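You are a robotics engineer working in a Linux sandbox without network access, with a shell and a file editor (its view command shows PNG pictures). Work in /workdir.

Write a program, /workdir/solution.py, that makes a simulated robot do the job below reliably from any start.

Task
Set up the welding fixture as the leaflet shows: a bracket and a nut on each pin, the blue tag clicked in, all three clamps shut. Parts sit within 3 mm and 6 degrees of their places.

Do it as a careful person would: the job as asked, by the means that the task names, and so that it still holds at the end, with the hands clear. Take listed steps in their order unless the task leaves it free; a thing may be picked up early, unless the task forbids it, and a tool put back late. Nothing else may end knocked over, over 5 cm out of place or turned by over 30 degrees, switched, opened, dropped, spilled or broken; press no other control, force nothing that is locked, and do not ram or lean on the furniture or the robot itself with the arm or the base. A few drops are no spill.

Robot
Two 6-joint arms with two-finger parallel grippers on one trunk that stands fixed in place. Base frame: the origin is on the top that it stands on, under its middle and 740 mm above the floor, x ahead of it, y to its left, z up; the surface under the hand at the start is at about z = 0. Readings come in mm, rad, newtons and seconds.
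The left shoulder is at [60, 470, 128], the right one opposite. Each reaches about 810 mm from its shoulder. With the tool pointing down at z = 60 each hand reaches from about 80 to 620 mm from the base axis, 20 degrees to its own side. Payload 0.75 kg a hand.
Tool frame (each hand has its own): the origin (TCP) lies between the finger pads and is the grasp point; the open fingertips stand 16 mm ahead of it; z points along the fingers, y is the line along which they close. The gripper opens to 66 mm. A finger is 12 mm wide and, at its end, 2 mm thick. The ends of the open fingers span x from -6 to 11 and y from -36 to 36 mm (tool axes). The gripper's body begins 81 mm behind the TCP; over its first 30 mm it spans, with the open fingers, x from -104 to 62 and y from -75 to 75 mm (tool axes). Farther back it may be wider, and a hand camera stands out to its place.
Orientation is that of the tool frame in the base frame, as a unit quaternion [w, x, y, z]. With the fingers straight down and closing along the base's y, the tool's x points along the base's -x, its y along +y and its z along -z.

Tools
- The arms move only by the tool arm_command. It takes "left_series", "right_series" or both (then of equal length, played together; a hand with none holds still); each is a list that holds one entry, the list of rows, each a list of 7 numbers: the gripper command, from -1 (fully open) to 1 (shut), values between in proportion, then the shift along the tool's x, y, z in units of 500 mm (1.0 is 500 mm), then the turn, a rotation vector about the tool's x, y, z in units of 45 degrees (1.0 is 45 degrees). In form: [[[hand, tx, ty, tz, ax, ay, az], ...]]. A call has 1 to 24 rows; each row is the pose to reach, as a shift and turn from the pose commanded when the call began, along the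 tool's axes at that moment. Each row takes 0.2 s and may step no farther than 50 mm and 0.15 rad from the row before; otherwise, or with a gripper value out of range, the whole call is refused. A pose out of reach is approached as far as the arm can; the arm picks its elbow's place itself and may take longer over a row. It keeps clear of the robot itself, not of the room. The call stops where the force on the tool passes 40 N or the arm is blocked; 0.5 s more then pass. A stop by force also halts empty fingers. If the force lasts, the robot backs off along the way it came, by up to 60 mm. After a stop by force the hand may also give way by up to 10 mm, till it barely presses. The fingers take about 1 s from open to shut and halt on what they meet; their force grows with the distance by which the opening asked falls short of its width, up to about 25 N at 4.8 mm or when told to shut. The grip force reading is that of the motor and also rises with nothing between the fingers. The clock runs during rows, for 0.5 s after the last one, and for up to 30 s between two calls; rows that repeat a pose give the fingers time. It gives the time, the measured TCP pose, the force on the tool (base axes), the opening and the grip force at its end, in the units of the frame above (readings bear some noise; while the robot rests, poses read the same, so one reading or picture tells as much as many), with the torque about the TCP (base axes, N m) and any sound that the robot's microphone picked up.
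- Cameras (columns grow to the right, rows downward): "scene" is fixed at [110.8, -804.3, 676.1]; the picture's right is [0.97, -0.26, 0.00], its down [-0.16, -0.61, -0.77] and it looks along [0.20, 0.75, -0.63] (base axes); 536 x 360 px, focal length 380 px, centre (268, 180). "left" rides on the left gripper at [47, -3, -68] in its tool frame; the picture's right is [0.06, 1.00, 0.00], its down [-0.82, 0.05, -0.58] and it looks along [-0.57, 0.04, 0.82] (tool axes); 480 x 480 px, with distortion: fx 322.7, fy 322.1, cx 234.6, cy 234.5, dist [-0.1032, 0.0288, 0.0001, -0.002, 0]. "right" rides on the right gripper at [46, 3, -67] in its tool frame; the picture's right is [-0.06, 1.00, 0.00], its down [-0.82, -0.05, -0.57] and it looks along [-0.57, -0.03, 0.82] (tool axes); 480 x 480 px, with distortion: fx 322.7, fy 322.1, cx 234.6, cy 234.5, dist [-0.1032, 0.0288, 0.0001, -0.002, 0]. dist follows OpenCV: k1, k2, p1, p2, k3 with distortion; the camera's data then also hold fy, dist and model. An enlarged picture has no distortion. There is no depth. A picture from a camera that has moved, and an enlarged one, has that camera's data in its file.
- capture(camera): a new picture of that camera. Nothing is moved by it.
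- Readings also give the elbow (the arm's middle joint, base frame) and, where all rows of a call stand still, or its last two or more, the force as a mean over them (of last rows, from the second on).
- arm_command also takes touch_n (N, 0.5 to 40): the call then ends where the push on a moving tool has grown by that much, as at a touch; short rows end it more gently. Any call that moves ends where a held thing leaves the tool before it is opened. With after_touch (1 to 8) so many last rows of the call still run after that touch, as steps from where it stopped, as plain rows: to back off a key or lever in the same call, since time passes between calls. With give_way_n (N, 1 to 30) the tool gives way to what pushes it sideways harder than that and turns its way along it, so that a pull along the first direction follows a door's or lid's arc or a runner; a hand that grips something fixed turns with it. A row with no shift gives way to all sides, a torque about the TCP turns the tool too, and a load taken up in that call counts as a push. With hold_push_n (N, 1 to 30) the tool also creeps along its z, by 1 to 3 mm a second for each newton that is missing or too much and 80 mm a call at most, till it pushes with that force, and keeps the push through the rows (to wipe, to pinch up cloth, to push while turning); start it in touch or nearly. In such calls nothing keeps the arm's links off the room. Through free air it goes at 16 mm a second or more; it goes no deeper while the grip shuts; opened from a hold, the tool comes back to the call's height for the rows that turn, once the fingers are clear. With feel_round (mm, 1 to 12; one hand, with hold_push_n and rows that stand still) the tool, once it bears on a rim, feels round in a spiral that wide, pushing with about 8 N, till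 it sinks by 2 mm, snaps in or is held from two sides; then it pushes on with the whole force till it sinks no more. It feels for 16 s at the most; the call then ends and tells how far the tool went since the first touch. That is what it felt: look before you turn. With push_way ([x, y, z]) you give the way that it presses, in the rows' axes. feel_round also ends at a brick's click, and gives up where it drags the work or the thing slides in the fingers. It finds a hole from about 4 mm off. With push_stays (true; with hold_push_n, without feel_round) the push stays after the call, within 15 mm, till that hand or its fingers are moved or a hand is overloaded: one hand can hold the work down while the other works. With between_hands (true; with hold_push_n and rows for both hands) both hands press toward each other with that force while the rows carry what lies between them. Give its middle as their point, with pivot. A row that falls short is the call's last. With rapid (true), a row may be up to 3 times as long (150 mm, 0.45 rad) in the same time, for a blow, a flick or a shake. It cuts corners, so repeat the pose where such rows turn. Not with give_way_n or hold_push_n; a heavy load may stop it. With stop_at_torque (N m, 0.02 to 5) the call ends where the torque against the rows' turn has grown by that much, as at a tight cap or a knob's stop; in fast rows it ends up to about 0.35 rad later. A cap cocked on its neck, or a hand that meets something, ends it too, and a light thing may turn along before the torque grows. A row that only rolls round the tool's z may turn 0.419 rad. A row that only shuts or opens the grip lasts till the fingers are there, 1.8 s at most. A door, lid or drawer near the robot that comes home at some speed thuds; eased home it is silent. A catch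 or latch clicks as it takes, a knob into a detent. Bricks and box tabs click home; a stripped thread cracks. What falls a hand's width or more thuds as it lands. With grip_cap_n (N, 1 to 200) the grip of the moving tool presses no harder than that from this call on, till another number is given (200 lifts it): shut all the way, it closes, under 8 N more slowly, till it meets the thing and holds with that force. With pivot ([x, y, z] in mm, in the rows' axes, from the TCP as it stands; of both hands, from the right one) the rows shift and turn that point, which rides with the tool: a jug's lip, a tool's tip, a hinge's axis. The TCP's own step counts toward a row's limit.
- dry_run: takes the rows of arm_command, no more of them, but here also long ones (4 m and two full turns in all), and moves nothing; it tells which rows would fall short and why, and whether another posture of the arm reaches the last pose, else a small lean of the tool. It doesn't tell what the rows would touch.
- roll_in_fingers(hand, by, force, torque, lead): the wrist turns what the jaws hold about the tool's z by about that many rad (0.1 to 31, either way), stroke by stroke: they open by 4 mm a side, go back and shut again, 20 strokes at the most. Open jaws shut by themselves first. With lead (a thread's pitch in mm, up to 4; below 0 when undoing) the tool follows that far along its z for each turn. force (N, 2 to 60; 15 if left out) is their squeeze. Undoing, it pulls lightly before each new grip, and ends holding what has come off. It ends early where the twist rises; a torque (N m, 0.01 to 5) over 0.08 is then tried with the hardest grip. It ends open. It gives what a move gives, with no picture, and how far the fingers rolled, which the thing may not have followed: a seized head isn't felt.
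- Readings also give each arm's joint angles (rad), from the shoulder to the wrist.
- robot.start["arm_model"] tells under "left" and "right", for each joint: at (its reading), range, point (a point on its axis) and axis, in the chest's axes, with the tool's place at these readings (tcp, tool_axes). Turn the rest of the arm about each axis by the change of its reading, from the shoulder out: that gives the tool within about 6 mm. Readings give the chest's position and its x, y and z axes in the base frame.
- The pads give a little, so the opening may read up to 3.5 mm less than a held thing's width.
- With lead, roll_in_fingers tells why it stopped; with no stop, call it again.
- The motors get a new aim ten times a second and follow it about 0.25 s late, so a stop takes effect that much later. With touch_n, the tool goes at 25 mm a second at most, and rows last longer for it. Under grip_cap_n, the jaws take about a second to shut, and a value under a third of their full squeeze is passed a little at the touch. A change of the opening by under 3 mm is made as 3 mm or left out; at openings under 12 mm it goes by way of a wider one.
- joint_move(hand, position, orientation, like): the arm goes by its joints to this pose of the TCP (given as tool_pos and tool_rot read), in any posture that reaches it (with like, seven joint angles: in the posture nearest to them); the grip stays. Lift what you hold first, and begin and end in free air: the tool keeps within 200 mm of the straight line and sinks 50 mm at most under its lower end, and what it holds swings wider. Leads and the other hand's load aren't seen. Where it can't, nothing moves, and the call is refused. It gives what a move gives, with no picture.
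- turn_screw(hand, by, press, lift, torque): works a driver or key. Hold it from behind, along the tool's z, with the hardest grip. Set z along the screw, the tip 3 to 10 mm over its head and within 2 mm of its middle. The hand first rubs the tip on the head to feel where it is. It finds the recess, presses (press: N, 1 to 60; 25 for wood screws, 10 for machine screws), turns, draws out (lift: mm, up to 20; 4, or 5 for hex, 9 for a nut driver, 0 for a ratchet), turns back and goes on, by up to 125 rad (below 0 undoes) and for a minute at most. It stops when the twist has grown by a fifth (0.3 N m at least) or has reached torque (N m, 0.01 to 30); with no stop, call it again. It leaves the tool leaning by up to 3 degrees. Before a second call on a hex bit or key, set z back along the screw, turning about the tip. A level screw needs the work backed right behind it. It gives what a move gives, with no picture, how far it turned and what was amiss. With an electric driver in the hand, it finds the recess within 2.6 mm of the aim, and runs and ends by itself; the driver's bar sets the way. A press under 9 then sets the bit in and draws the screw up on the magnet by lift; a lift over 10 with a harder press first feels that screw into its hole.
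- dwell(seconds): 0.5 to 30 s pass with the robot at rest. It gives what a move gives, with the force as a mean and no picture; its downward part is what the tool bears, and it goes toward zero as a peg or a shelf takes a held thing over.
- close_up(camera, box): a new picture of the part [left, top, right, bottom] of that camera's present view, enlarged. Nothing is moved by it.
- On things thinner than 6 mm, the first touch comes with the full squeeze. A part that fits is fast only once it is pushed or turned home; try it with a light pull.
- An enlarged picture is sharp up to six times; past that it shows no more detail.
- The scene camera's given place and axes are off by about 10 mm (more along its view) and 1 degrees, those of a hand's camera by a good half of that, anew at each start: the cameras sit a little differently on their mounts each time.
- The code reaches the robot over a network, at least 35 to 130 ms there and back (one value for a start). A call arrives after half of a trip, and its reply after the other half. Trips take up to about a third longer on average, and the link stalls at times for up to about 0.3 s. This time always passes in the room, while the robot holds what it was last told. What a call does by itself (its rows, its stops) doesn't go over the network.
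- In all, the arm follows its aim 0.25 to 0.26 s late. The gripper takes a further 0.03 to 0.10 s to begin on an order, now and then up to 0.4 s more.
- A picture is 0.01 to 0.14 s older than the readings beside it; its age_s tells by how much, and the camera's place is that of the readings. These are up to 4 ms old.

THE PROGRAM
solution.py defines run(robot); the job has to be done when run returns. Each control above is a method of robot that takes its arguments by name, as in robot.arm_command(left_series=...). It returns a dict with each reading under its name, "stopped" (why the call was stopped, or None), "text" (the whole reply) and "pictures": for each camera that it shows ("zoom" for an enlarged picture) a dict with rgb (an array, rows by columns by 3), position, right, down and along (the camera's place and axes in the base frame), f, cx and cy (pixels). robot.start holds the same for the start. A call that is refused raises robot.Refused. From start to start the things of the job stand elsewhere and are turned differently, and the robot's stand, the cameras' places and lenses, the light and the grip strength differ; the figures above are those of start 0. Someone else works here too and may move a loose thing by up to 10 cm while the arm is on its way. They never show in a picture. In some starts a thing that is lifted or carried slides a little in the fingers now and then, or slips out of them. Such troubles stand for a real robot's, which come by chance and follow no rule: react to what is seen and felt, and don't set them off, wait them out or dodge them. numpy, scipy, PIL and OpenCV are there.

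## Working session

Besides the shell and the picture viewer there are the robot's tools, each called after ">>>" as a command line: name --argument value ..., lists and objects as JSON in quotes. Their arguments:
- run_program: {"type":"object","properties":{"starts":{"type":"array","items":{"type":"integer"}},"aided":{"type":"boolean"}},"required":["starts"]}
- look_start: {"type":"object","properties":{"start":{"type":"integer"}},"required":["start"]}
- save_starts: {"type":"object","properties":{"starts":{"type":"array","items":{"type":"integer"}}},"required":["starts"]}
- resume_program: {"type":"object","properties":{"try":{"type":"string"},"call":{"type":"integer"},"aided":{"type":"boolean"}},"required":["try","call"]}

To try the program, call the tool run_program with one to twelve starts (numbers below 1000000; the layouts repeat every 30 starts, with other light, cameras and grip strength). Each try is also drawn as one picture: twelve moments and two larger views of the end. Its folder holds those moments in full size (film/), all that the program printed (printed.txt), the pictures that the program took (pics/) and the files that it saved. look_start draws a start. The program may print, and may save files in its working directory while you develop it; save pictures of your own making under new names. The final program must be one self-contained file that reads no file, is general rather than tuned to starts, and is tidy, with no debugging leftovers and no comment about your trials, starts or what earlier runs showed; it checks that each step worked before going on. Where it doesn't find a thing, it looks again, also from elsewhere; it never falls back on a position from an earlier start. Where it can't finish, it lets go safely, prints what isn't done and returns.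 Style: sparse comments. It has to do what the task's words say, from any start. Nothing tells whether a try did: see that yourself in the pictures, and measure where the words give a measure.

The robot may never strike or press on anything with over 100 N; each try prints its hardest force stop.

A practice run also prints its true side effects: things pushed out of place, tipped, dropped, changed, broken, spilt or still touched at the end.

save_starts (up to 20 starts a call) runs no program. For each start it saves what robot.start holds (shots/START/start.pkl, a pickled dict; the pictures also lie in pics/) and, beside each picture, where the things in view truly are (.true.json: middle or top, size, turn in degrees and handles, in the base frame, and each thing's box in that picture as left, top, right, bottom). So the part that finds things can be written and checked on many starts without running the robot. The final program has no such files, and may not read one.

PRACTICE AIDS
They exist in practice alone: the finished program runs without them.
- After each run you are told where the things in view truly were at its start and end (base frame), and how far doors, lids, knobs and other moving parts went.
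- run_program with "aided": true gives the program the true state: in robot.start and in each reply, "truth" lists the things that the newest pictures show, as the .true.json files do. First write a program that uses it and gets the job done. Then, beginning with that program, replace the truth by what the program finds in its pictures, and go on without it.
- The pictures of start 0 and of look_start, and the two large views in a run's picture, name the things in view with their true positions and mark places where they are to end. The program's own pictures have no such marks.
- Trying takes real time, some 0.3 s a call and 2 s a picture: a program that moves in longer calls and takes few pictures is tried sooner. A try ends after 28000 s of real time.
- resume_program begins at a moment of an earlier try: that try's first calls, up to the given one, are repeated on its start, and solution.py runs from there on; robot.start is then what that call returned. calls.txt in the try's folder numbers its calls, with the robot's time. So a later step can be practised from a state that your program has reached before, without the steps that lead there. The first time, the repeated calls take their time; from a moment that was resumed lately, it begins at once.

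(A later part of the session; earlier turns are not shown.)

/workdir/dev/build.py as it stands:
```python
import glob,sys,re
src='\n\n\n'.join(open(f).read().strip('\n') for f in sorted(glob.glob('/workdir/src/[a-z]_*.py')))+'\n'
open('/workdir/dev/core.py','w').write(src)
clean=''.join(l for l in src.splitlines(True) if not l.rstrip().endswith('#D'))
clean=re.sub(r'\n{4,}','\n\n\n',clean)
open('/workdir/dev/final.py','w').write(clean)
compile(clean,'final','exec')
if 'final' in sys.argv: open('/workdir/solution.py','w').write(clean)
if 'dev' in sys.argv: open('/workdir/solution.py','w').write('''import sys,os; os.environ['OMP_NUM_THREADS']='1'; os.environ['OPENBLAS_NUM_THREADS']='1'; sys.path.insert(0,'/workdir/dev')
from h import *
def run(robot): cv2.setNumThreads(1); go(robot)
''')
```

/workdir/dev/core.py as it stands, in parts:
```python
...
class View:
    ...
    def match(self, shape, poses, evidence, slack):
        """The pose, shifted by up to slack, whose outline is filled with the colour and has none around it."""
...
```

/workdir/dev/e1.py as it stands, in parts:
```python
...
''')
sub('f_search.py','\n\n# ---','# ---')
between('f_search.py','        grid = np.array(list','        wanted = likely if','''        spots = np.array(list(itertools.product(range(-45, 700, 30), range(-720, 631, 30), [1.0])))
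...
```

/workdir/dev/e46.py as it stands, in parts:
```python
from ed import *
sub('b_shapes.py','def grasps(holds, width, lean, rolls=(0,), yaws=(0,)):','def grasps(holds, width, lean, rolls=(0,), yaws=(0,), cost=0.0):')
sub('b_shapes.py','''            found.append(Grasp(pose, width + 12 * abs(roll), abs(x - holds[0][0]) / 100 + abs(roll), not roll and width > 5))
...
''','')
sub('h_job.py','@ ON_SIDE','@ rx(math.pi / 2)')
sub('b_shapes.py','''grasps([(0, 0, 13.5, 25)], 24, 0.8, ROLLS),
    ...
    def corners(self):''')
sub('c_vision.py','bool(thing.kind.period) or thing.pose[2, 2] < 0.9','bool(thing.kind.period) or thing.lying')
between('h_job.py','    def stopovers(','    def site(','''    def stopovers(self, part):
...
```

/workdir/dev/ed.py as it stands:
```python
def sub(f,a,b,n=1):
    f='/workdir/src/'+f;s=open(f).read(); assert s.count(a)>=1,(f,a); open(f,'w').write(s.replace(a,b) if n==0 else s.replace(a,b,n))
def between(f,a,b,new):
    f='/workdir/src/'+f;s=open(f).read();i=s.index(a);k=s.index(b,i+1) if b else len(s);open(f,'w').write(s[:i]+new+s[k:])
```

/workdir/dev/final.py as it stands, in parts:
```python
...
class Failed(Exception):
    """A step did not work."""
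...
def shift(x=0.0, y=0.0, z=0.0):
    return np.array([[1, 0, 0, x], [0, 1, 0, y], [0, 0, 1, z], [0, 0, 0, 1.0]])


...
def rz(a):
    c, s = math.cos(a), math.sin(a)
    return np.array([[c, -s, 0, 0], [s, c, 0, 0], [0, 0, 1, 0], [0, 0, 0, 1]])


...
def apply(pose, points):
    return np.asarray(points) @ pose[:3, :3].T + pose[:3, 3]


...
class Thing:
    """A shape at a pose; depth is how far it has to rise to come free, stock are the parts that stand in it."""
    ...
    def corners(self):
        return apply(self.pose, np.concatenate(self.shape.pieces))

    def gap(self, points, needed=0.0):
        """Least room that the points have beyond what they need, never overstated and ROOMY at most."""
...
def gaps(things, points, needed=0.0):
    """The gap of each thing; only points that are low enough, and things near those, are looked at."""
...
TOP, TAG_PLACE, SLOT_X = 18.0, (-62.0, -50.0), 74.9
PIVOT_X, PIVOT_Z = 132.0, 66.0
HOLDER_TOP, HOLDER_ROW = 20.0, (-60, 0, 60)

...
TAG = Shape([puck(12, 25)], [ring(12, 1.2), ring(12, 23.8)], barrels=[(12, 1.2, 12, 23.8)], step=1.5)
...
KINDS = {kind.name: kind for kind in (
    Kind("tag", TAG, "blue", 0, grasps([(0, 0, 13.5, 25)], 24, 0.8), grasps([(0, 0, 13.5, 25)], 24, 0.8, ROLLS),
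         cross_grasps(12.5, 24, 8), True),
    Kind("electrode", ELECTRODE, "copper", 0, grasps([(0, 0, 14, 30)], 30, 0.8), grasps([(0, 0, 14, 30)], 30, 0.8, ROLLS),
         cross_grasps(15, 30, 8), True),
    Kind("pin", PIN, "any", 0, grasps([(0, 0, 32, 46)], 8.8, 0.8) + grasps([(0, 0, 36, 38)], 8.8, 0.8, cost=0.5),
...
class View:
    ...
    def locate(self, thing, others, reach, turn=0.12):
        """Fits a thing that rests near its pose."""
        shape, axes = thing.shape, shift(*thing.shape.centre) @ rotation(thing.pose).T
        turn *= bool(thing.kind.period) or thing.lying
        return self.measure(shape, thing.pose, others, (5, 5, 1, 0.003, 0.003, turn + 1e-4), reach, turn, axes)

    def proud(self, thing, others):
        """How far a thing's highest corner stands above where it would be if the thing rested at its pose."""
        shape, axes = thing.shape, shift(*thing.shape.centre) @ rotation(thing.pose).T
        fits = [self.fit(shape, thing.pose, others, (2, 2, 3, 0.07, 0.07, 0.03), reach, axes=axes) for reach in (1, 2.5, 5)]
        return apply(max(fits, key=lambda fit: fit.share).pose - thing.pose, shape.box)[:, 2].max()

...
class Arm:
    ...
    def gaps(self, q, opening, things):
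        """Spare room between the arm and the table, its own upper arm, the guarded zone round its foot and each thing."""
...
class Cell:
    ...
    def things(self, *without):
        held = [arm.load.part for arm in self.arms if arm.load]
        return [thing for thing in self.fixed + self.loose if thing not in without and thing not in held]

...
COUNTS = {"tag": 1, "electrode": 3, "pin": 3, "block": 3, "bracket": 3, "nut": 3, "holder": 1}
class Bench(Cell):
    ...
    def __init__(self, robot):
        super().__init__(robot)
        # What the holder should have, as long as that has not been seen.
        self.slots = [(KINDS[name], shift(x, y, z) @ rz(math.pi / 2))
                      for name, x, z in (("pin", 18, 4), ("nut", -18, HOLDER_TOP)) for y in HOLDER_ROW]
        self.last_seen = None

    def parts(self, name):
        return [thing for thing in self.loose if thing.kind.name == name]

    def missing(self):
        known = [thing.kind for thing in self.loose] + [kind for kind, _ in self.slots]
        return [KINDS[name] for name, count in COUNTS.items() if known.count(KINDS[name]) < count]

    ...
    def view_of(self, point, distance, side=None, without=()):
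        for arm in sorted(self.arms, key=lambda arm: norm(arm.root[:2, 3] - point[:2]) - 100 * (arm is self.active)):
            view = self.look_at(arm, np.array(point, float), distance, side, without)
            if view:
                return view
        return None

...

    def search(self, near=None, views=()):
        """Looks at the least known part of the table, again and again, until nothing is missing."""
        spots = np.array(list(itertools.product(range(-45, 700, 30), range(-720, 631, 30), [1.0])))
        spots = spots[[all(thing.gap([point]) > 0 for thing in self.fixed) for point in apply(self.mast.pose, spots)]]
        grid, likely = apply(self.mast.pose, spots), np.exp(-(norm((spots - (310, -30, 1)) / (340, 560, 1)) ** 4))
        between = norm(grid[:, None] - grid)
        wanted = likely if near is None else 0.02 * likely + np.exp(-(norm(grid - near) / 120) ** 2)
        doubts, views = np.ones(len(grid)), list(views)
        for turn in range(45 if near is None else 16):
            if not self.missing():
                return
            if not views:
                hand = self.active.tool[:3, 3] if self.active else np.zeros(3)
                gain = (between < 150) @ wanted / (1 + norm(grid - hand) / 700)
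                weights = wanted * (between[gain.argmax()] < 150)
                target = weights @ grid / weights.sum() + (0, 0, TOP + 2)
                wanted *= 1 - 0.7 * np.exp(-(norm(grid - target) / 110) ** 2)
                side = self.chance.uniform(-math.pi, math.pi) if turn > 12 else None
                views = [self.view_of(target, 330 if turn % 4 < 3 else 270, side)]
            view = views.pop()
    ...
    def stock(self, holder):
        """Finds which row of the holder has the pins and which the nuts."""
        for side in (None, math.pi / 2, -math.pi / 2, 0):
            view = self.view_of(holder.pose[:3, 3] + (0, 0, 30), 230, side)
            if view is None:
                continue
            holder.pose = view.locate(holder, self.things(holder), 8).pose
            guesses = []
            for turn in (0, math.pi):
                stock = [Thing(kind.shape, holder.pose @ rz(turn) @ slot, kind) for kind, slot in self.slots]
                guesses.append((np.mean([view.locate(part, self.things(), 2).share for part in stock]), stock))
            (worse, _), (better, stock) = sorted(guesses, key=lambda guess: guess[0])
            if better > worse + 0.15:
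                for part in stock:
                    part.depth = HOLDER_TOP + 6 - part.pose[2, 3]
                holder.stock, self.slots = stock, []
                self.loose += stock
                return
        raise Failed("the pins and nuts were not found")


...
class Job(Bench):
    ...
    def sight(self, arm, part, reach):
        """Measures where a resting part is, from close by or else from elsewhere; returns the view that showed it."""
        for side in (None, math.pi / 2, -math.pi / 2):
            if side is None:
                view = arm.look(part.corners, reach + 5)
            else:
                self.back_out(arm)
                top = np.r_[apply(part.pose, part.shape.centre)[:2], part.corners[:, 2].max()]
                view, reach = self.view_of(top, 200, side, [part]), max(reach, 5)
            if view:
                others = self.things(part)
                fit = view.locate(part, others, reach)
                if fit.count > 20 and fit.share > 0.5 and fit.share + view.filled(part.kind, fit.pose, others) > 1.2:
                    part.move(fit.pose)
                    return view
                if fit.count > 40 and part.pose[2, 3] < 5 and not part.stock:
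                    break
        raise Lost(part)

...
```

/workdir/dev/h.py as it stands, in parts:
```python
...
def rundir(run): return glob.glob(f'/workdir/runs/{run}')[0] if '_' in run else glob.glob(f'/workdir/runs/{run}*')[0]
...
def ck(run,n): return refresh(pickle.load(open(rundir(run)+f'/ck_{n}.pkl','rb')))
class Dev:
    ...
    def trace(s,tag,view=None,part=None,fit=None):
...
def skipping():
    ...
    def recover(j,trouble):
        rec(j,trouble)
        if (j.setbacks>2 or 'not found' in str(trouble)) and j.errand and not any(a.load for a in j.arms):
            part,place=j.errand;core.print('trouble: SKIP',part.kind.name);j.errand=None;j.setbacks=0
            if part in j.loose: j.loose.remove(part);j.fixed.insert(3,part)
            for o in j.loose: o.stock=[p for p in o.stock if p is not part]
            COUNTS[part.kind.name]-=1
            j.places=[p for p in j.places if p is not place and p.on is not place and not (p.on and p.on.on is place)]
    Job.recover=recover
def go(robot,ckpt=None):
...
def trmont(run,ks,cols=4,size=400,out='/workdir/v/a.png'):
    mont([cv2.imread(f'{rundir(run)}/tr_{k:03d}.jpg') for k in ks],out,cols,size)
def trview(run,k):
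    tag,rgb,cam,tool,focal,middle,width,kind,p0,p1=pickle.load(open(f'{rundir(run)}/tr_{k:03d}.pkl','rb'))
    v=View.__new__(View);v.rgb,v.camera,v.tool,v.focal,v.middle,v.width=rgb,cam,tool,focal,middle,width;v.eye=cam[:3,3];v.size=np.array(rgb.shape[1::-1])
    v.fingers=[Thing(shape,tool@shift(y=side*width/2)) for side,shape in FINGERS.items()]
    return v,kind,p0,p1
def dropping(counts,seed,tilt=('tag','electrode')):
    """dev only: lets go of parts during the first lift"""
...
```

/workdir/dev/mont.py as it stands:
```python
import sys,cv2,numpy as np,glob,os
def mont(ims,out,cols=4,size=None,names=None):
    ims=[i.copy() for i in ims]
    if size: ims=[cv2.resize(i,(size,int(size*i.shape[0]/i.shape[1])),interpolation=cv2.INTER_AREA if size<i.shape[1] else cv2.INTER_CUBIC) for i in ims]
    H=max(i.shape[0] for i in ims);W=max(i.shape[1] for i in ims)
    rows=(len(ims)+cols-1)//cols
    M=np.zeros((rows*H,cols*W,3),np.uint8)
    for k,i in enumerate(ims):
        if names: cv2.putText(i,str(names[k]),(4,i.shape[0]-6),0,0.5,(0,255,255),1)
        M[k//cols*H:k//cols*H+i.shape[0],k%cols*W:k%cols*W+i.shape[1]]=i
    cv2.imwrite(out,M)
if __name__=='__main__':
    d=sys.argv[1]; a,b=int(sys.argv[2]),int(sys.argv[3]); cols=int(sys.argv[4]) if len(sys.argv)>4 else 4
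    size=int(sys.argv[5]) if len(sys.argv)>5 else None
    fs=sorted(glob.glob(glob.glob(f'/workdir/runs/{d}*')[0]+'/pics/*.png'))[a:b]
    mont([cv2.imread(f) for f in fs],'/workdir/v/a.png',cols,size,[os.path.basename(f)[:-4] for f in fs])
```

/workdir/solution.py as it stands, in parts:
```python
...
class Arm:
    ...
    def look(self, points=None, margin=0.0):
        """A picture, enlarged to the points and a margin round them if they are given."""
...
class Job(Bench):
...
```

>>> run_program --starts '[29,19]'

```text
start 29: the program ran to its end; ended at 1283 s after 841 calls; force stops 4, the hardest at 40 N; side effects: none; picture: runs/044_start29/film.png
truly, at the start (base frame, mm): copper electrode middle [283.0, -323.0, 15.0], turned 101.0 degrees; white rest block middle [350.0, -321.0, 21.0], turned 73.0 degrees; bracket blank middle [71.0, 178.0, 17.0], turned -118.0 degrees; copper electrode middle [508.0, -294.0, 15.0], turned -165.0 degrees; black locating pin middle [289.0, -156.0, 31.0], turned -96.0 degrees; white rest block middle [575.0, -260.0, 21.0], turned -71.0 degrees; bracket blank middle [251.0, 451.0, 17.0], turned -84.0 degrees; weld nut middle [294.0, -120.0, 24.0], turned -96.0 degrees; copper electrode middle [271.0, -227.0, 15.0], turned 105.0 degrees; black locating pin middle [349.0, -162.0, 31.0], turned -96.0 degrees; white rest block middle [483.0, -156.0, 21.0], turned -28.0 degrees; bracket blank middle [460.0, 447.0, 17.0], turned -81.0 degrees; weld nut middle [353.0, -127.0, 24.0], turned -96.0 degrees; blue data tag middle [46.0, -98.0, 13.0], turned 34.0 degrees; right red clamp middle [454.0, 0.0, 79.0], turned to 90.0 degrees (shut 0.0, open 90.0); middle red clamp middle [454.0, 100.0, 79.0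], turned to 90.0 degrees (shut 0.0, open 90.0)
truly, at the end (base frame, mm): black locating pin middle [296.0, 200.0, 35.0], turned -44.0 degrees; white rest block middle [370.0, 0.0, 29.0], turned -90.0 degrees; bracket blank middle [310.0, 1.0, 55.0], turned 179.0 degrees; weld nut middle [297.0, 199.0, 45.0], turned -90.0 degrees; black locating pin middle [295.0, 101.0, 35.0], turned -76.0 degrees; white rest block middle [369.0, 100.0, 29.0], turned -90.0 degrees; bracket blank middle [308.0, 101.0, 55.0], turned 179.0 degrees; weld nut middle [294.0, 100.0, 45.0], turned -149.0 degrees; black locating pin middle [295.0, 1.0, 35.0], turned -90.0 degrees; white rest block middle [370.0, 200.0, 29.0], turned 90.0 degrees; bracket blank middle [310.0, 199.0, 55.0], turned 179.0 degrees; weld nut middle [295.0, 2.0, 45.0], turned -90.0 degrees; blue data tag middle [233.0, 50.0, 21.0], turned 138.0 degrees; left red clamp middle [414.0, 200.0, 93.0], turned to -0.0 degrees (shut 0.0, open 90.0); middle red clamp middle [414.0, 100.0, 93.0], turned to -0.0 degrees (shut 0.0, open 90.0); right red clamp middle [414.0, 0.0, 93.0], turned to -0.0 degrees (shut 0.0, open 90.0)
truly, parts that move: right red clamp turns from 0 (shut) to 90 (open) degrees: 90 at the start, -0 to 90 on the way, -0 at the end; middle red clamp turns from 0 (shut) to 90 (open) degrees: 90 at the start, -0 to 90 on the way, -0 at the end; left red clamp turns from 0 (shut) to 90 (open) degrees: 90 at the start, -0 to 90 on the way, -0 at the end
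trouble: the bracket is not where it was
The fixture is set up.

start 19: the program ran to its end; ended at 1264 s after 833 calls; force stops 0; side effects: none; picture: runs/044_start19/film.png
truly, at the start (base frame, mm): copper electrode middle [229.0, -319.0, 15.0], turned 162.0 degrees; black locating pin middle [250.0, -250.0, 31.0], turned -76.0 degrees; white rest block middle [-26.0, -111.0, 21.0], turned 175.0 degrees; bracket blank middle [140.0, 280.0, 17.0], turned 33.0 degrees; weld nut middle [241.0, -216.0, 24.0], turned -76.0 degrees; copper electrode middle [434.0, -111.0, 15.0], turned -125.0 degrees; black locating pin middle [308.0, -236.0, 31.0], turned -76.0 degrees; white rest block middle [407.0, -330.0, 21.0], turned -27.0 degrees; bracket blank middle [299.0, 312.0, 17.0], turned -87.0 degrees; weld nut middle [300.0, -201.0, 24.0], turned -76.0 degrees; copper electrode middle [529.0, -192.0, 15.0], turned -176.0 degrees; black locating pin middle [367.0, -221.0, 31.0], turned -76.0 degrees; white rest block middle [118.0, -327.0, 21.0], turned 124.0 degrees; bracket blank middle [388.0, 382.0, 17.0], turned -91.0 degrees; weld nut middle [358.0, -186.0, 24.0], turned -76.0 degrees; blue data tag middle [100.0, -93.0, 13.0], turned -166.0 degrees
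truly, at the end (base frame, mm): black locating pin middle [245.0, -50.0, 35.0], turned -48.0 degrees; white rest block middle [320.0, 150.0, 29.0], turned -90.0 degrees; bracket blank middle [259.0, -51.0, 55.0], turned 180.0 degrees; weld nut middle [245.0, -50.0, 45.0], turned -90.0 degrees; black locating pin middle [245.0, 51.0, 35.0], turned 75.0 degrees; white rest block middle [320.0, -50.0, 29.0], turned -90.0 degrees; bracket blank middle [260.0, 50.0, 55.0], turned 179.0 degrees; weld nut middle [246.0, 52.0, 45.0], turned 30.0 degrees; black locating pin middle [246.0, 151.0, 35.0], turned -14.0 degrees; white rest block middle [320.0, 50.0, 29.0], turned -90.0 degrees; bracket blank middle [260.0, 150.0, 55.0], turned 179.0 degrees; weld nut middle [247.0, 150.0, 45.0], turned -150.0 degrees; blue data tag middle [183.0, 0.0, 21.0], turned 178.0 degrees; middle red clamp middle [364.0, 50.0, 93.0], turned to -0.0 degrees (shut 0.0, open 90.0); left red clamp middle [364.0, 150.0, 93.0], turned to -0.0 degrees (shut 0.0, open 90.0); right red clamp middle [364.0, -50.0, 93.0], turned to 0.0 degrees (shut 0.0, open 90.0)
truly, parts that move: middle red clamp turns from 0 (shut) to 90 (open) degrees: -0 at the start, -0 to -0 on the way, -0 at the end; left red clamp turns from 0 (shut) to 90 (open) degrees: -0 at the start, -0 to -0 on the way, -0 at the end; right red clamp turns from 0 (shut) to 90 (open) degrees: 0 at the start, 0 to 0 on the way, 0 at the end
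The fixture is set up.
```

```bash
cd /workdir/dev; python3 - <<'E'
from h import *
trmont('043_start19',[46,47,50,66,69,70],3,480)
E
```

```text
(no output)
```

View /workdir/v/a.png

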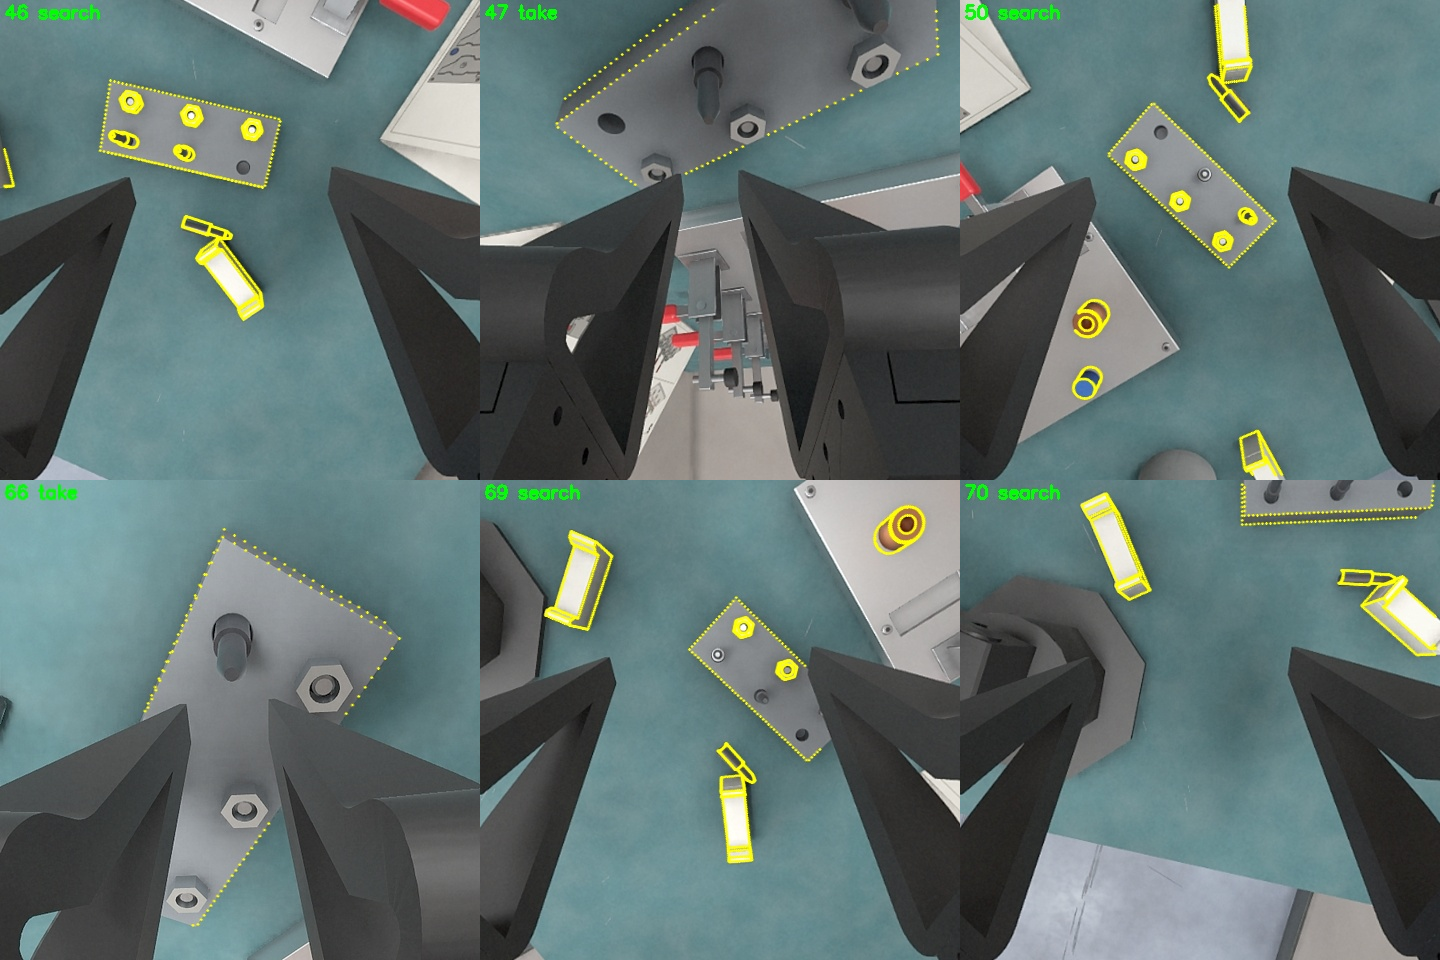

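```bash
cd /workdir/dev; awk '$1>=192 && $1<=216' ../runs/043_start27/trace.txt | cut -c1-120; python3 - <<'E'
from h import *
import re
ks=[int(m[1]) for l in open(rundir('043_start27')+'/trace.txt') if (m:=re.match(r'(?:19[3-9]|20\d|21[0-5]) #(\d+)',l))]
print(ks);trmont('043_start27',ks[:4],4,480)
E
```

```text
192 trouble: DROPPED tag 40
193 trouble: the held thing left the tool
196 ckpt step
200 #21 search l []
200 ckpt step
200 move tag left True 0.93 17
203 #22 take tag l [-0.5 -0.3 -0.4 -0.0 -0.0 -0.0] 60 0.27 1.00 x3.0
203 trouble: the tag is not where it was
206 ckpt step
210 #23 search l []
210 ckpt step
210 move tag left True 0.88 17
213 #24 take tag l [-0.7 -0.4 0.4 -0.0 -0.0 -0.0] 63 0.27 1.00 x3.1
213 trouble: the tag is not where it was
216 trouble: SKIP tag
216 ckpt step
216 move electrode right True 0.45 17
[21, 22, 23, 24]
```

View /workdir/v/a.png

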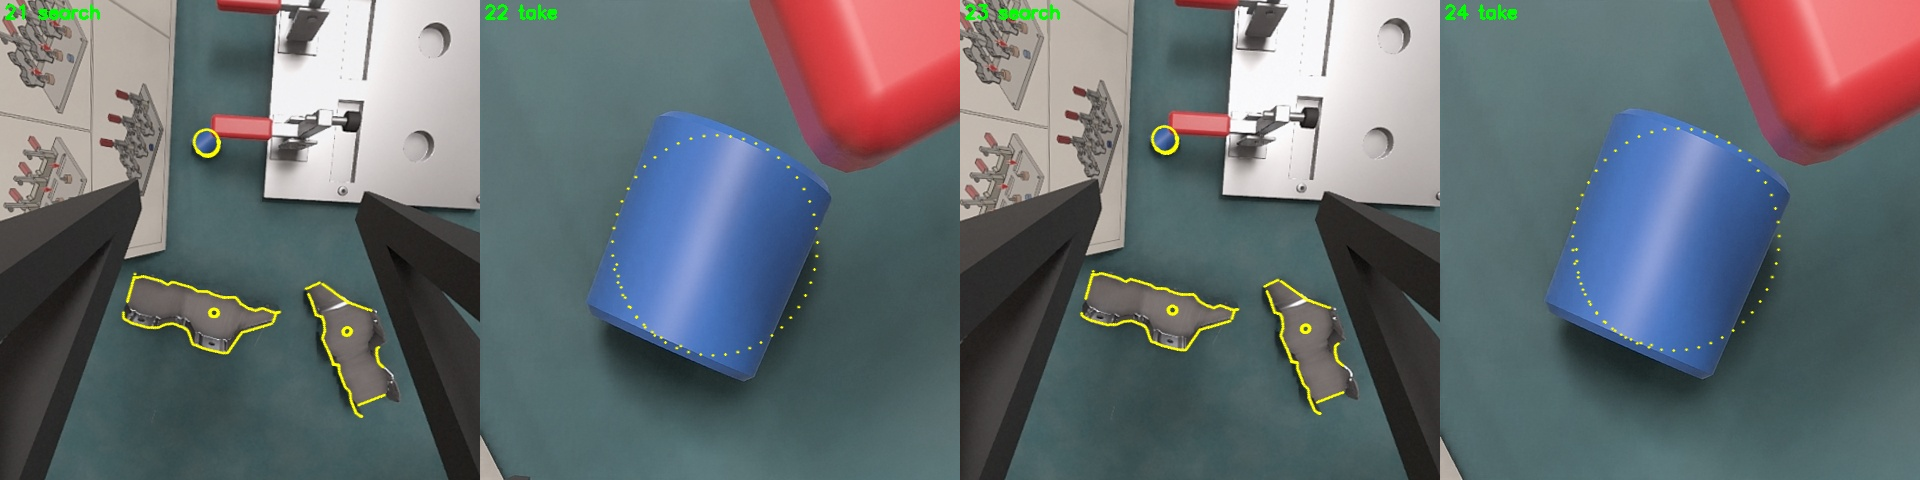

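```bash
cd /workdir/dev; python3 - <<'E'
from ed import *
sub('c_vision.py','''    def proud(self, thing, others):''','''    def recognise(self, kind, point, level, others, reach):
        """The best fit of a part that rests on the level near the point, whichever way it lies and is turned."""
        fits = []
        for rest in kind.rests:
            period = kind.period if rest[2, 2] > 0.9 else 2 * math.pi / len(kind.flips)
            for turn in np.arange(0, period + 0.01, 0.8):
                pose = shift(*point[:2], level) @ rz(turn) @ shift(*-apply(rest, kind.shape.centre)[:2]) @ rest
                fits.append(self.locate(Thing(kind.shape, pose, kind), others, reach, 0.4))
        return max(fits, key=lambda fit: fit.share * (fit.count > 30))

    def proud(self, thing, others):''')
sub('f_search.py','''    def search(self, near=None, views=()):''','''    def look_on_top(self, near, side):
        """Looks for fallen parts where their colour does not stand out: on the plate, and on or in the holder."""
        levels = [(self.plate, TOP)] + [(holder, z) for holder in self.parts("holder") for z in (HOLDER_TOP, PIN_SEAT)]
        spots = [(near + (x, y, level - 1), under) for under, level in levels for x in (0, -45, 45) for y in (0, -45, 45)]
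        spots = [(spot, under) for spot, under in spots if under.gap([spot]) < 10]
        view = spots and self.view_of(near + (0, 0, 30), 220, side)
        for kind, (spot, under) in itertools.product(self.missing(), spots) if view else ():
            if kind in self.missing() and kind.grasps:
                fit = view.recognise(kind, spot, spot[2] + 1, self.things(), 26)
                part, centre = Thing(kind.shape, fit.pose, kind), apply(fit.pose, kind.shape.centre)
                self.trace("top", view, part, fit)  #D
                if (fit.count > 30 and fit.share > 0.75 and under.gap([(*centre[:2], 1)]) < 0
                        and gaps(self.things(under), centre[None]).min() > 4):
                    self.loose.append(part)
                    if under is not self.plate:
                        self.shelve(part, under)

    def shelve(self, part, holder):
        part.depth = 0 if part.lying else HOLDER_TOP + 6 - part.pose[2, 3]
        holder.stock.append(part)

    def search(self, near=None, views=()):''')
sub('f_search.py','''            if not self.missing():
                return
            if not views:''','''            if near is not None and turn % 5 == 2 and self.missing():
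                self.look_on_top(near, self.chance.uniform(-math.pi, math.pi))
            if not self.missing():
                return
            if not views:''')
sub('f_search.py','''                for part in stock:
                    part.depth = HOLDER_TOP + 6 - part.pose[2, 3]
                holder.stock, self.slots = stock, []
                self.loose += stock''','''                for part in stock:
                    self.shelve(part, holder)
                self.loose, self.slots = self.loose + stock, []''')
sub('f_search.py','(("pin", 18, 4),','(("pin", 18, PIN_SEAT),')
sub('b_shapes.py','HOLDER_TOP, HOLDER_ROW = 20.0, (-60, 0, 60)','HOLDER_TOP, PIN_SEAT, HOLDER_ROW = 20.0, 4.0, (-60, 0, 60)')
sub('h_job.py','''                if fit.count > 40 and part.pose[2, 3] < 5 and not part.stock:
                    break''','''                if part.kind.across and not part.depth:
                    fit = view.recognise(part.kind, apply(part.pose, part.shape.centre), part.corners[:, 2].min(), others, 10)
                    self.trace("other", view, part, fit)  #D
                    if fit.count > 30 and fit.share > 0.65:
                        part.pose = fit.pose
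                        raise Failed(f"the {part.kind.name} lies another way")
                if fit.count > 40 and part.corners[:, 2].min() < 3 and not part.stock:
                    break''')
E
python3 - <<'E'
import re
p='/workdir/dev/h.py';s=open(p).read()
s=s.replace("            COUNTS[part.kind.name]-=1\n","            COUNTS[part.kind.name]-=1;j.clicked|=part.kind.name=='tag'\n")
open(p,'w').write(s)
E
python3 build.py; python3 names.py final.py; python3 - <<'E'
from h import *
j=ck('043_start27',200)
for k in (22,24):
    v,kind,p0,p1=trview('043_start27',k);t=time.time()
    part=j.parts('tag')[0]
    f=v.recognise(KINDS['tag'],apply(p0,TAG.centre),0,j.things(part),10);print(f.count,f.share,f.pose[:3,2],f.pose[:3,3],time.time()-t)
j=ck('043_start19',[int(l.split()[0]) for l in open(rundir('043_start19')+'/trace.txt') if 'ckpt' in l and int(l.split()[0])>330][0])
v,*_=trview('043_start19',50);near=j.last_seen;print(near)
for z in (4,20):
  for d in ((0,0,0),(20,10,0),(45,0,0),(0,45,0),(-45,0,0)):
    t=time.time();f=v.recognise(KINDS['pin'],near+d,z,j.things(),26);print(z,d,f.count,round(f.share,2),f.pose[:3,2],f.pose[:3,3],round(time.time()-t,1))
E
```

```text
unused globals ['__doc__', 'run']
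attrs never read []
attrs never set []
long lines [199, 947, 1396, 1850] lines 1941
80 0.825 [ 0.76  0.65 -0.  ] [206.51 100.24  12.91] 0.8619954586029053
81 0.8024691358024691 [ 0.76  0.65 -0.  ] [206.45 100.42  12.8 ] 0.7730131149291992
[  63.9  -285.59    0.  ]
4 (0, 0, 0) 51 0.59 [0. 0. 1.] [  63.47 -279.69    3.99] 0.3
4 (20, 10, 0) 119 0.55 [0. 0. 1.] [  56.72 -254.8     4.07] 0.2
4 (45, 0, 0) 127 0.79 [-0.  0.  1.] [ 117.11 -273.06    4.06] 0.6
4 (0, 45, 0) 110 0.65 [-0. -0.  1.] [  53.57 -249.8     3.96] 0.4
4 (-45, 0, 0) 89 0.66 [-0.  0.  1.] [   6.53 -299.39    4.08] 0.1
20 (0, 0, 0) 66 0.65 [ 0. -0.  1.] [  63.6  -279.74   19.95] 1.0
20 (20, 10, 0) 156 0.63 [ 0. -0.  1.] [  56.07 -254.54   20.07] 1.1
20 (45, 0, 0) 177 0.5 [-0. -0.  1.] [ 114.48 -273.68   19.99] 1.0
20 (0, 45, 0) 121 0.5 [-0.27  0.96  0.  ] [  64.4  -288.23   25.91] 1.4
20 (-45, 0, 0) 175 0.62 [-0.  0.  1.] [   8.74 -298.86   20.07] 1.2
```

```bash
cd /workdir/dev; python3 - <<'E'
from ed import *
sub('f_search.py','''        view = spots and self.view_of(near + (0, 0, 30), 220, side)
        for kind, (spot, under) in itertools.product(self.missing(), spots) if view else ():
            if kind in self.missing() and kind.grasps:
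                fit = view.recognise(kind, spot, spot[2] + 1, self.things(), 26)''','''        if not spots or not self.view_of(near + (0, 0, 30), 200, side):
            return
        for kind, (spot, under) in itertools.product(self.missing(), spots):
            if kind in self.missing() and kind.grasps:
                view = self.active.look([spot + (0, 0, 15)], kind.shape.radius + 30)
                fit = view.recognise(kind, spot, spot[2] + 1, self.things(), 26)''')
E
python3 build.py; cat > drop.py <<'E'
import sys,os; os.environ['OMP_NUM_THREADS']='1'; os.environ['OPENBLAS_NUM_THREADS']='1'; sys.path.insert(0,'/workdir/dev')
from h import *
def run(robot):
    cv2.setNumThreads(1)
    skipping(); dropping(dict(tag=1,electrode=1,pin=3,block=1,bracket=1,nut=3),int(abs(robot.start['left_tool_pos'][1])*10)+1)
    und=Job.undone
    Job.undone=lambda j:[s for s in und(j) if s[0]!='clamp shut']
    Job.review=lambda j:setattr(j,'reviewed',True)
    go(robot)
E
cp drop.py ../solution.py
```

```text
(no output)
```

>>> run_program --starts '[19,20,5,27]'

```text
start 19: the program ran to its end; ended at 1615 s after 1127 calls; force stops 0; side effects: none; picture: runs/045_start19/film.png
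truly, at the start (base frame, mm): copper electrode middle [229.0, -319.0, 15.0], turned 162.0 degrees; black locating pin middle [250.0, -250.0, 31.0], turned -76.0 degrees; white rest block middle [-26.0, -111.0, 21.0], turned 175.0 degrees; bracket blank middle [140.0, 280.0, 17.0], turned 33.0 degrees; weld nut middle [241.0, -216.0, 24.0], turned -76.0 degrees; copper electrode middle [434.0, -111.0, 15.0], turned -125.0 degrees; black locating pin middle [308.0, -236.0, 31.0], turned -76.0 degrees; white rest block middle [407.0, -330.0, 21.0], turned -27.0 degrees; bracket blank middle [299.0, 312.0, 17.0], turned -87.0 degrees; weld nut middle [300.0, -201.0, 24.0], turned -76.0 degrees; copper electrode middle [529.0, -192.0, 15.0], turned -176.0 degrees; black locating pin middle [367.0, -221.0, 31.0], turned -76.0 degrees; white rest block middle [118.0, -327.0, 21.0], turned 124.0 degrees; bracket blank middle [388.0, 382.0, 17.0], turned -91.0 degrees; weld nut middle [358.0, -186.0, 24.0], turned -76.0 degrees; blue data tag middle [100.0, -93.0, 13.0], turned -166.0 degrees
truly, at the end (base frame, mm): black locating pin middle [245.0, -49.0, 35.0], turned -45.0 degrees; white rest block middle [320.0, 151.0, 29.0], turned -90.0 degrees; bracket blank middle [260.0, -49.0, 55.0], turned 180.0 degrees; weld nut middle [245.0, -49.0, 45.0], turned -90.0 degrees; copper electrode middle [245.0, 151.0, 23.0], turned -93.0 degrees; black locating pin middle [307.0, -236.0, 31.0], turned -85.0 degrees; white rest block middle [320.0, -50.0, 29.0], turned -90.0 degrees; bracket blank middle [259.0, 50.0, 55.0], turned 179.0 degrees; weld nut middle [318.0, -207.0, 29.0], turned -57.0 degrees; white rest block middle [320.0, 50.0, 29.0], turned -90.0 degrees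; bracket blank middle [388.0, 382.0, 17.0], turned -91.0 degrees; weld nut middle [356.0, -187.0, 24.0], turned -76.0 degrees; blue data tag middle [183.0, 0.0, 21.0], turned 172.0 degrees; right red clamp middle [404.0, -50.0, 79.0], turned to 90.0 degrees (shut 0.0, open 90.0); middle red clamp middle [404.0, 50.0, 79.0], turned to 90.0 degrees (shut 0.0, open 90.0); pin and nut holder middle [303.0, -219.0, 13.0], turned -76.0 degrees
truly, parts that move: right red clamp turns from 0 (shut) to 90 (open) degrees: 90 at the start, 90 to 90 on the way, 90 at the end; middle red clamp turns from 0 (shut) to 90 (open) degrees: 90 at the start, 90 to 90 on the way, 90 at the end
184 trouble: DROPPED tag 38
185 trouble: the held thing left the tool
236 trouble: DROPPED electrode 26
237 trouble: the held thing left the tool
330 trouble: DROPPED pin 25
331 trouble: the held thing left the tool
368 trouble: DROPPED pin 46
369 trouble: the held thing left the tool
439 trouble: no hand can bring the pin to its place
440 trouble: SKIP pin
454 trouble: DROPPED pin 35
455 trouble: the held thing left the tool
559 trouble: DROPPED block 43
560 trouble: the held thing left the tool
819 trouble: DROPPED bracket 29
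820 trouble: the held thing left the tool
883 trouble: the bracket is not where it was
929 trouble: DROPPED nut 32
930 trouble: the held thing left the tool
1068 trouble: not found: nut
1069 trouble: SKIP nut
1083 trouble: DROPPED nut 33
1084 trouble: the held thing left the tool
1127 The fixture is set up.

start 20: the program ran to its end; ended at 1457 s after 1105 calls; force stops 0; side effects: none; picture: runs/045_start20/film.png
truly, at the start (base frame, mm): copper electrode middle [85.0, -286.0, 15.0], turned -123.0 degrees; black locating pin middle [251.0, -251.0, 31.0], turned -88.0 degrees; white rest block middle [284.0, -360.0, 21.0], turned 151.0 degrees; bracket blank middle [110.0, 184.0, 17.0], turned 81.0 degrees; weld nut middle [250.0, -215.0, 24.0], turned -88.0 degrees; copper electrode middle [74.0, -105.0, 15.0], turned 61.0 degrees; black locating pin middle [311.0, -248.0, 31.0], turned -88.0 degrees; white rest block middle [514.0, -276.0, 21.0], turned 7.0 degrees; bracket blank middle [329.0, 344.0, 17.0], turned 93.0 degrees; weld nut middle [310.0, -212.0, 24.0], turned -88.0 degrees; copper electrode middle [474.0, -493.0, 15.0], turned -151.0 degrees; black locating pin middle [371.0, -246.0, 31.0], turned -88.0 degrees; white rest block middle [524.0, -389.0, 21.0], turned -164.0 degrees; bracket blank middle [586.0, 353.0, 17.0], turned 104.0 degrees; weld nut middle [370.0, -210.0, 24.0], turned -88.0 degrees; blue data tag middle [466.0, -204.0, 13.0], turned -36.0 degrees
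truly, at the end (base frame, mm): black locating pin middle [296.0, 0.0, 35.0], turned -75.0 degrees; white rest block middle [370.0, 0.0, 29.0], turned 90.0 degrees; bracket blank middle [309.0, -100.0, 55.0], turned 180.0 degrees; weld nut middle [296.0, -100.0, 45.0], turned 150.0 degrees; copper electrode middle [294.0, 100.0, 23.0], turned -14.0 degrees; black locating pin middle [310.0, -250.0, 31.0], turned -92.0 degrees; white rest block middle [370.0, 100.0, 29.0], turned 90.0 degrees; bracket blank middle [311.0, 0.0, 55.0], turned 179.0 degrees; weld nut middle [313.0, -211.0, 27.0], turned -80.0 degrees; black locating pin middle [295.0, -100.0, 35.0], turned -145.0 degrees; white rest block middle [370.0, -100.0, 29.0], turned -90.0 degrees; bracket blank middle [586.0, 353.0, 17.0], turned 104.0 degrees; weld nut middle [369.0, -211.0, 24.0], turned -88.0 degrees; blue data tag middle [233.0, -50.0, 21.0], turned 11.0 degrees; right red clamp middle [454.0, -100.0, 79.0], turned to 90.0 degrees (shut 0.0, open 90.0); pin and nut holder middle [310.0, -231.0, 13.0], turned -88.0 degrees
truly, parts that move: right red clamp turns from 0 (shut) to 90 (open) degrees: 90 at the start, 90 to 90 on the way, 90 at the end; middle red clamp turns from 0 (shut) to 90 (open) degrees: 90 at the start, 90 to 90 on the way, 90 at the end; left red clamp turns from 0 (shut) to 90 (open) degrees: 90 at the start, 90 to 90 on the way, 90 at the end
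158 trouble: DROPPED tag 22
159 trouble: the held thing left the tool
211 trouble: DROPPED electrode 31
212 trouble: the held thing left the tool
513 trouble: DROPPED pin 37
514 trouble: the held thing left the tool
620 trouble: DROPPED pin 39
621 trouble: the held thing left the tool
641 trouble: DROPPED pin 22
642 trouble: the held thing left the tool
645 trouble: SKIP pin
716 trouble: DROPPED block 29
717 trouble: the held thing left the tool
809 trouble: DROPPED bracket 46
810 trouble: the held thing left the tool
899 trouble: DROPPED nut 40
900 trouble: the held thing left the tool
1058 trouble: not found: nut
1059 trouble: SKIP nut
1072 trouble: DROPPED nut 36
1073 trouble: the held thing left the tool
1105 The fixture is set up.

start 5: the program ran to its end; ended at 1256 s after 819 calls; force stops 0; side effects: none; picture: runs/045_start5/film.png
truly, at the start (base frame, mm): copper electrode middle [386.0, -501.0, 15.0], turned 102.0 degrees; black locating pin middle [288.0, -268.0, 31.0], turned -102.0 degrees; white rest block middle [271.0, -512.0, 21.0], turned 20.0 degrees; bracket blank middle [102.0, 247.0, 17.0], turned -72.0 degrees; weld nut middle [295.0, -232.0, 24.0], turned -102.0 degrees; copper electrode middle [144.0, -44.0, 15.0], turned -9.0 degrees; black locating pin middle [346.0, -280.0, 31.0], turned -102.0 degrees; white rest block middle [105.0, -332.0, 21.0], turned 81.0 degrees; bracket blank middle [273.0, 303.0, 17.0], turned 64.0 degrees; weld nut middle [354.0, -245.0, 24.0], turned -102.0 degrees; copper electrode middle [196.0, -200.0, 15.0], turned 66.0 degrees; black locating pin middle [405.0, -292.0, 31.0], turned -102.0 degrees; white rest block middle [173.0, -283.0, 21.0], turned -111.0 degrees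; bracket blank middle [525.0, 294.0, 17.0], turned -3.0 degrees; weld nut middle [413.0, -257.0, 24.0], turned -102.0 degrees; pin and nut holder middle [350.0, -262.0, 13.0], turned -102.0 degrees
truly, at the end (base frame, mm): copper electrode middle [295.0, -100.0, 23.0], turned 165.0 degrees; black locating pin middle [295.0, 100.0, 35.0], turned -63.0 degrees; white rest block middle [370.0, -100.0, 29.0], turned -90.0 degrees; bracket blank middle [309.0, 1.0, 55.0], turned 179.0 degrees; black locating pin middle [338.0, -311.0, 17.0], turned 96.0 degrees; white rest block middle [370.0, 0.0, 29.0], turned -90.0 degrees; bracket blank middle [273.0, 303.0, 17.0], turned 64.0 degrees; weld nut middle [352.0, -246.0, 24.0], turned -98.0 degrees; black locating pin middle [296.0, 1.0, 35.0], turned -87.0 degrees; white rest block middle [370.0, 101.0, 29.0], turned 90.0 degrees; bracket blank middle [309.0, 101.0, 55.0], turned 179.0 degrees; weld nut middle [296.0, 1.0, 45.0], turned -90.0 degrees; blue data tag middle [233.0, -50.0, 21.0], turned 152.0 degrees; middle red clamp middle [454.0, 0.0, 79.0], turned to 90.0 degrees (shut 0.0, open 90.0); left red clamp middle [454.0, 100.0, 79.0], turned to 90.0 degrees (shut 0.0, open 90.0); right red clamp middle [454.0, -100.0, 79.0], turned to 90.0 degrees (shut 0.0, open 90.0)
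truly, parts that move: right red clamp turns from 0 (shut) to 90 (open) degrees: 90 at the start, 90 to 90 on the way, 90 at the end; left red clamp turns from 0 (shut) to 90 (open) degrees: 90 at the start, 90 to 90 on the way, 90 at the end; middle red clamp turns from 0 (shut) to 90 (open) degrees: 90 at the start, 90 to 90 on the way, 90 at the end
148 trouble: DROPPED tag 38
149 trouble: the held thing left the tool
205 trouble: DROPPED electrode 26
206 trouble: the held thing left the tool
302 trouble: DROPPED pin 25
303 trouble: the held thing left the tool
366 trouble: DROPPED pin 46
367 trouble: the held thing left the tool
411 trouble: DROPPED pin 35
412 trouble: the held thing left the tool
464 trouble: no hand can bring the pin to its place
466 trouble: no hand can bring the pin to its place
468 trouble: no hand can bring the pin to its place
469 trouble: SKIP pin
480 trouble: DROPPED block 43
481 trouble: the held thing left the tool
656 trouble: DROPPED bracket 29
657 trouble: the held thing left the tool
729 trouble: DROPPED nut 32
730 trouble: the held thing left the tool
758 trouble: DROPPED nut 33
759 trouble: the held thing left the tool
789 trouble: DROPPED nut 38
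790 trouble: the held thing left the tool
793 trouble: SKIP nut
819 The fixture is set up.

start 27: the program ran to its end; ended at 1421 s after 1066 calls; force stops 4, the hardest at 47 N; side effects: none; picture: runs/045_start27/film.png
truly, at the start (base frame, mm): copper electrode middle [497.0, -169.0, 15.0], turned -23.0 degrees; black locating pin middle [210.0, -275.0, 31.0], turned -106.0 degrees; white rest block middle [450.0, -333.0, 21.0], turned -4.0 degrees; bracket blank middle [107.0, 247.0, 17.0], turned 123.0 degrees; copper electrode middle [126.0, -161.0, 15.0], turned 119.0 degrees; white rest block middle [219.0, -522.0, 21.0], turned -106.0 degrees; bracket blank middle [332.0, 325.0, 17.0], turned -65.0 degrees; copper electrode middle [59.0, -260.0, 15.0], turned -59.0 degrees; white rest block middle [403.0, -467.0, 21.0], turned 47.0 degrees; bracket blank middle [510.0, 292.0, 17.0], turned 166.0 degrees; blue data tag middle [504.0, 84.0, 13.0], turned -132.0 degrees; pin and nut holder middle [273.0, -274.0, 13.0], turned -106.0 degrees; right red clamp middle [454.0, -100.0, 79.0], turned to 90.0 degrees (shut 0.0, open 90.0); middle red clamp middle [454.0, 0.0, 79.0], turned to 90.0 degrees (shut 0.0, open 90.0); left red clamp middle [454.0, 100.0, 79.0], turned to 90.0 degrees (shut 0.0, open 90.0); leaflet middle [643.0, 11.0, 133.0], turned -91.0 degrees
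truly, at the end (base frame, mm): copper electrode middle [295.0, 101.0, 23.0], turned 8.0 degrees; black locating pin middle [295.0, -100.0, 35.0], turned 57.0 degrees; white rest block middle [137.0, 104.0, 21.0], turned -95.0 degrees; bracket blank middle [132.0, 216.0, 39.0], turned -91.0 degrees; weld nut middle [220.0, -241.0, 24.0], turned -106.0 degrees; copper electrode middle [295.0, 1.0, 23.0], turned 105.0 degrees; black locating pin middle [247.0, -289.0, 26.0], turned -105.0 degrees; white rest block middle [371.0, -99.0, 29.0], turned -90.0 degrees; bracket blank middle [332.0, 325.0, 17.0], turned -65.0 degrees; weld nut middle [277.0, -257.0, 24.0], turned -106.0 degrees; copper electrode middle [295.0, -100.0, 23.0], turned -89.0 degrees; black locating pin middle [131.0, 34.0, 6.0], turned 2.0 degrees; white rest block middle [370.0, 1.0, 29.0], turned -90.0 degrees; bracket blank middle [510.0, 292.0, 17.0], turned 166.0 degrees; weld nut middle [294.0, -99.0, 42.0], turned -90.0 degrees; blue data tag middle [536.0, 101.0, 15.0], turned -127.0 degrees
truly, parts that move: right red clamp turns from 0 (shut) to 90 (open) degrees: 90 at the start, 90 to 90 on the way, 90 at the end; middle red clamp turns from 0 (shut) to 90 (open) degrees: 90 at the start, 90 to 90 on the way, 90 at the end; left red clamp turns from 0 (shut) to 90 (open) degrees: 90 at the start, -0 to 90 on the way, -0 at the end
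159 trouble: DROPPED tag 27
160 trouble: stopped in row 12 (left hand): the force on the tool passed its limit at 40 N (the readings are from after the stop); the commanded pose is now the measured one
176 trouble: the tag is not where it was
187 trouble: the tag is not where it was
190 trouble: SKIP tag
203 trouble: DROPPED electrode 30
204 trouble: the held thing left the tool
293 trouble: DROPPED pin 35
294 trouble: the held thing left the tool
315 trouble: DROPPED pin 39
316 trouble: the held thing left the tool
453 trouble: not found: pin
454 trouble: SKIP pin
467 trouble: DROPPED pin 36
468 trouble: the held thing left the tool
478 trouble: the pin is not where it was
502 trouble: the pin is not seen in the fingers
507 trouble: the pin is not seen in the fingers
513 trouble: SKIP pin
624 trouble: the pin is not where it was
755 trouble: DROPPED block 32
756 trouble: the held thing left the tool
904 trouble: stopped in row 8 (right hand): the force on the tool passed its limit at 47 N (the readings are from after the stop); the commanded pose is now the measured one
929 trouble: stopped in row 5 (right hand): the force on the tool passed its limit at 40 N (the readings are from after the stop); the commanded pose is now the measured one
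935 trouble: the block is not seen in the fingers
940 trouble: the block is not seen in the fingers
947 trouble: SKIP block
964 trouble: DROPPED bracket 47
965 trouble: the held thing left the tool
989 trouble: stopped in row 5 (left hand): the force on the tool passed its limit at 44 N (the readings are from after the stop); the commanded pose is now the measured one
994 trouble: there is no place to set the bracket down
999 trouble: there is no place to set the bracket down
1006 trouble: SKIP bracket
1023 trouble: DROPPED nut 34
1024 trouble: the held thing left the tool
1066 The fixture is set up.
```

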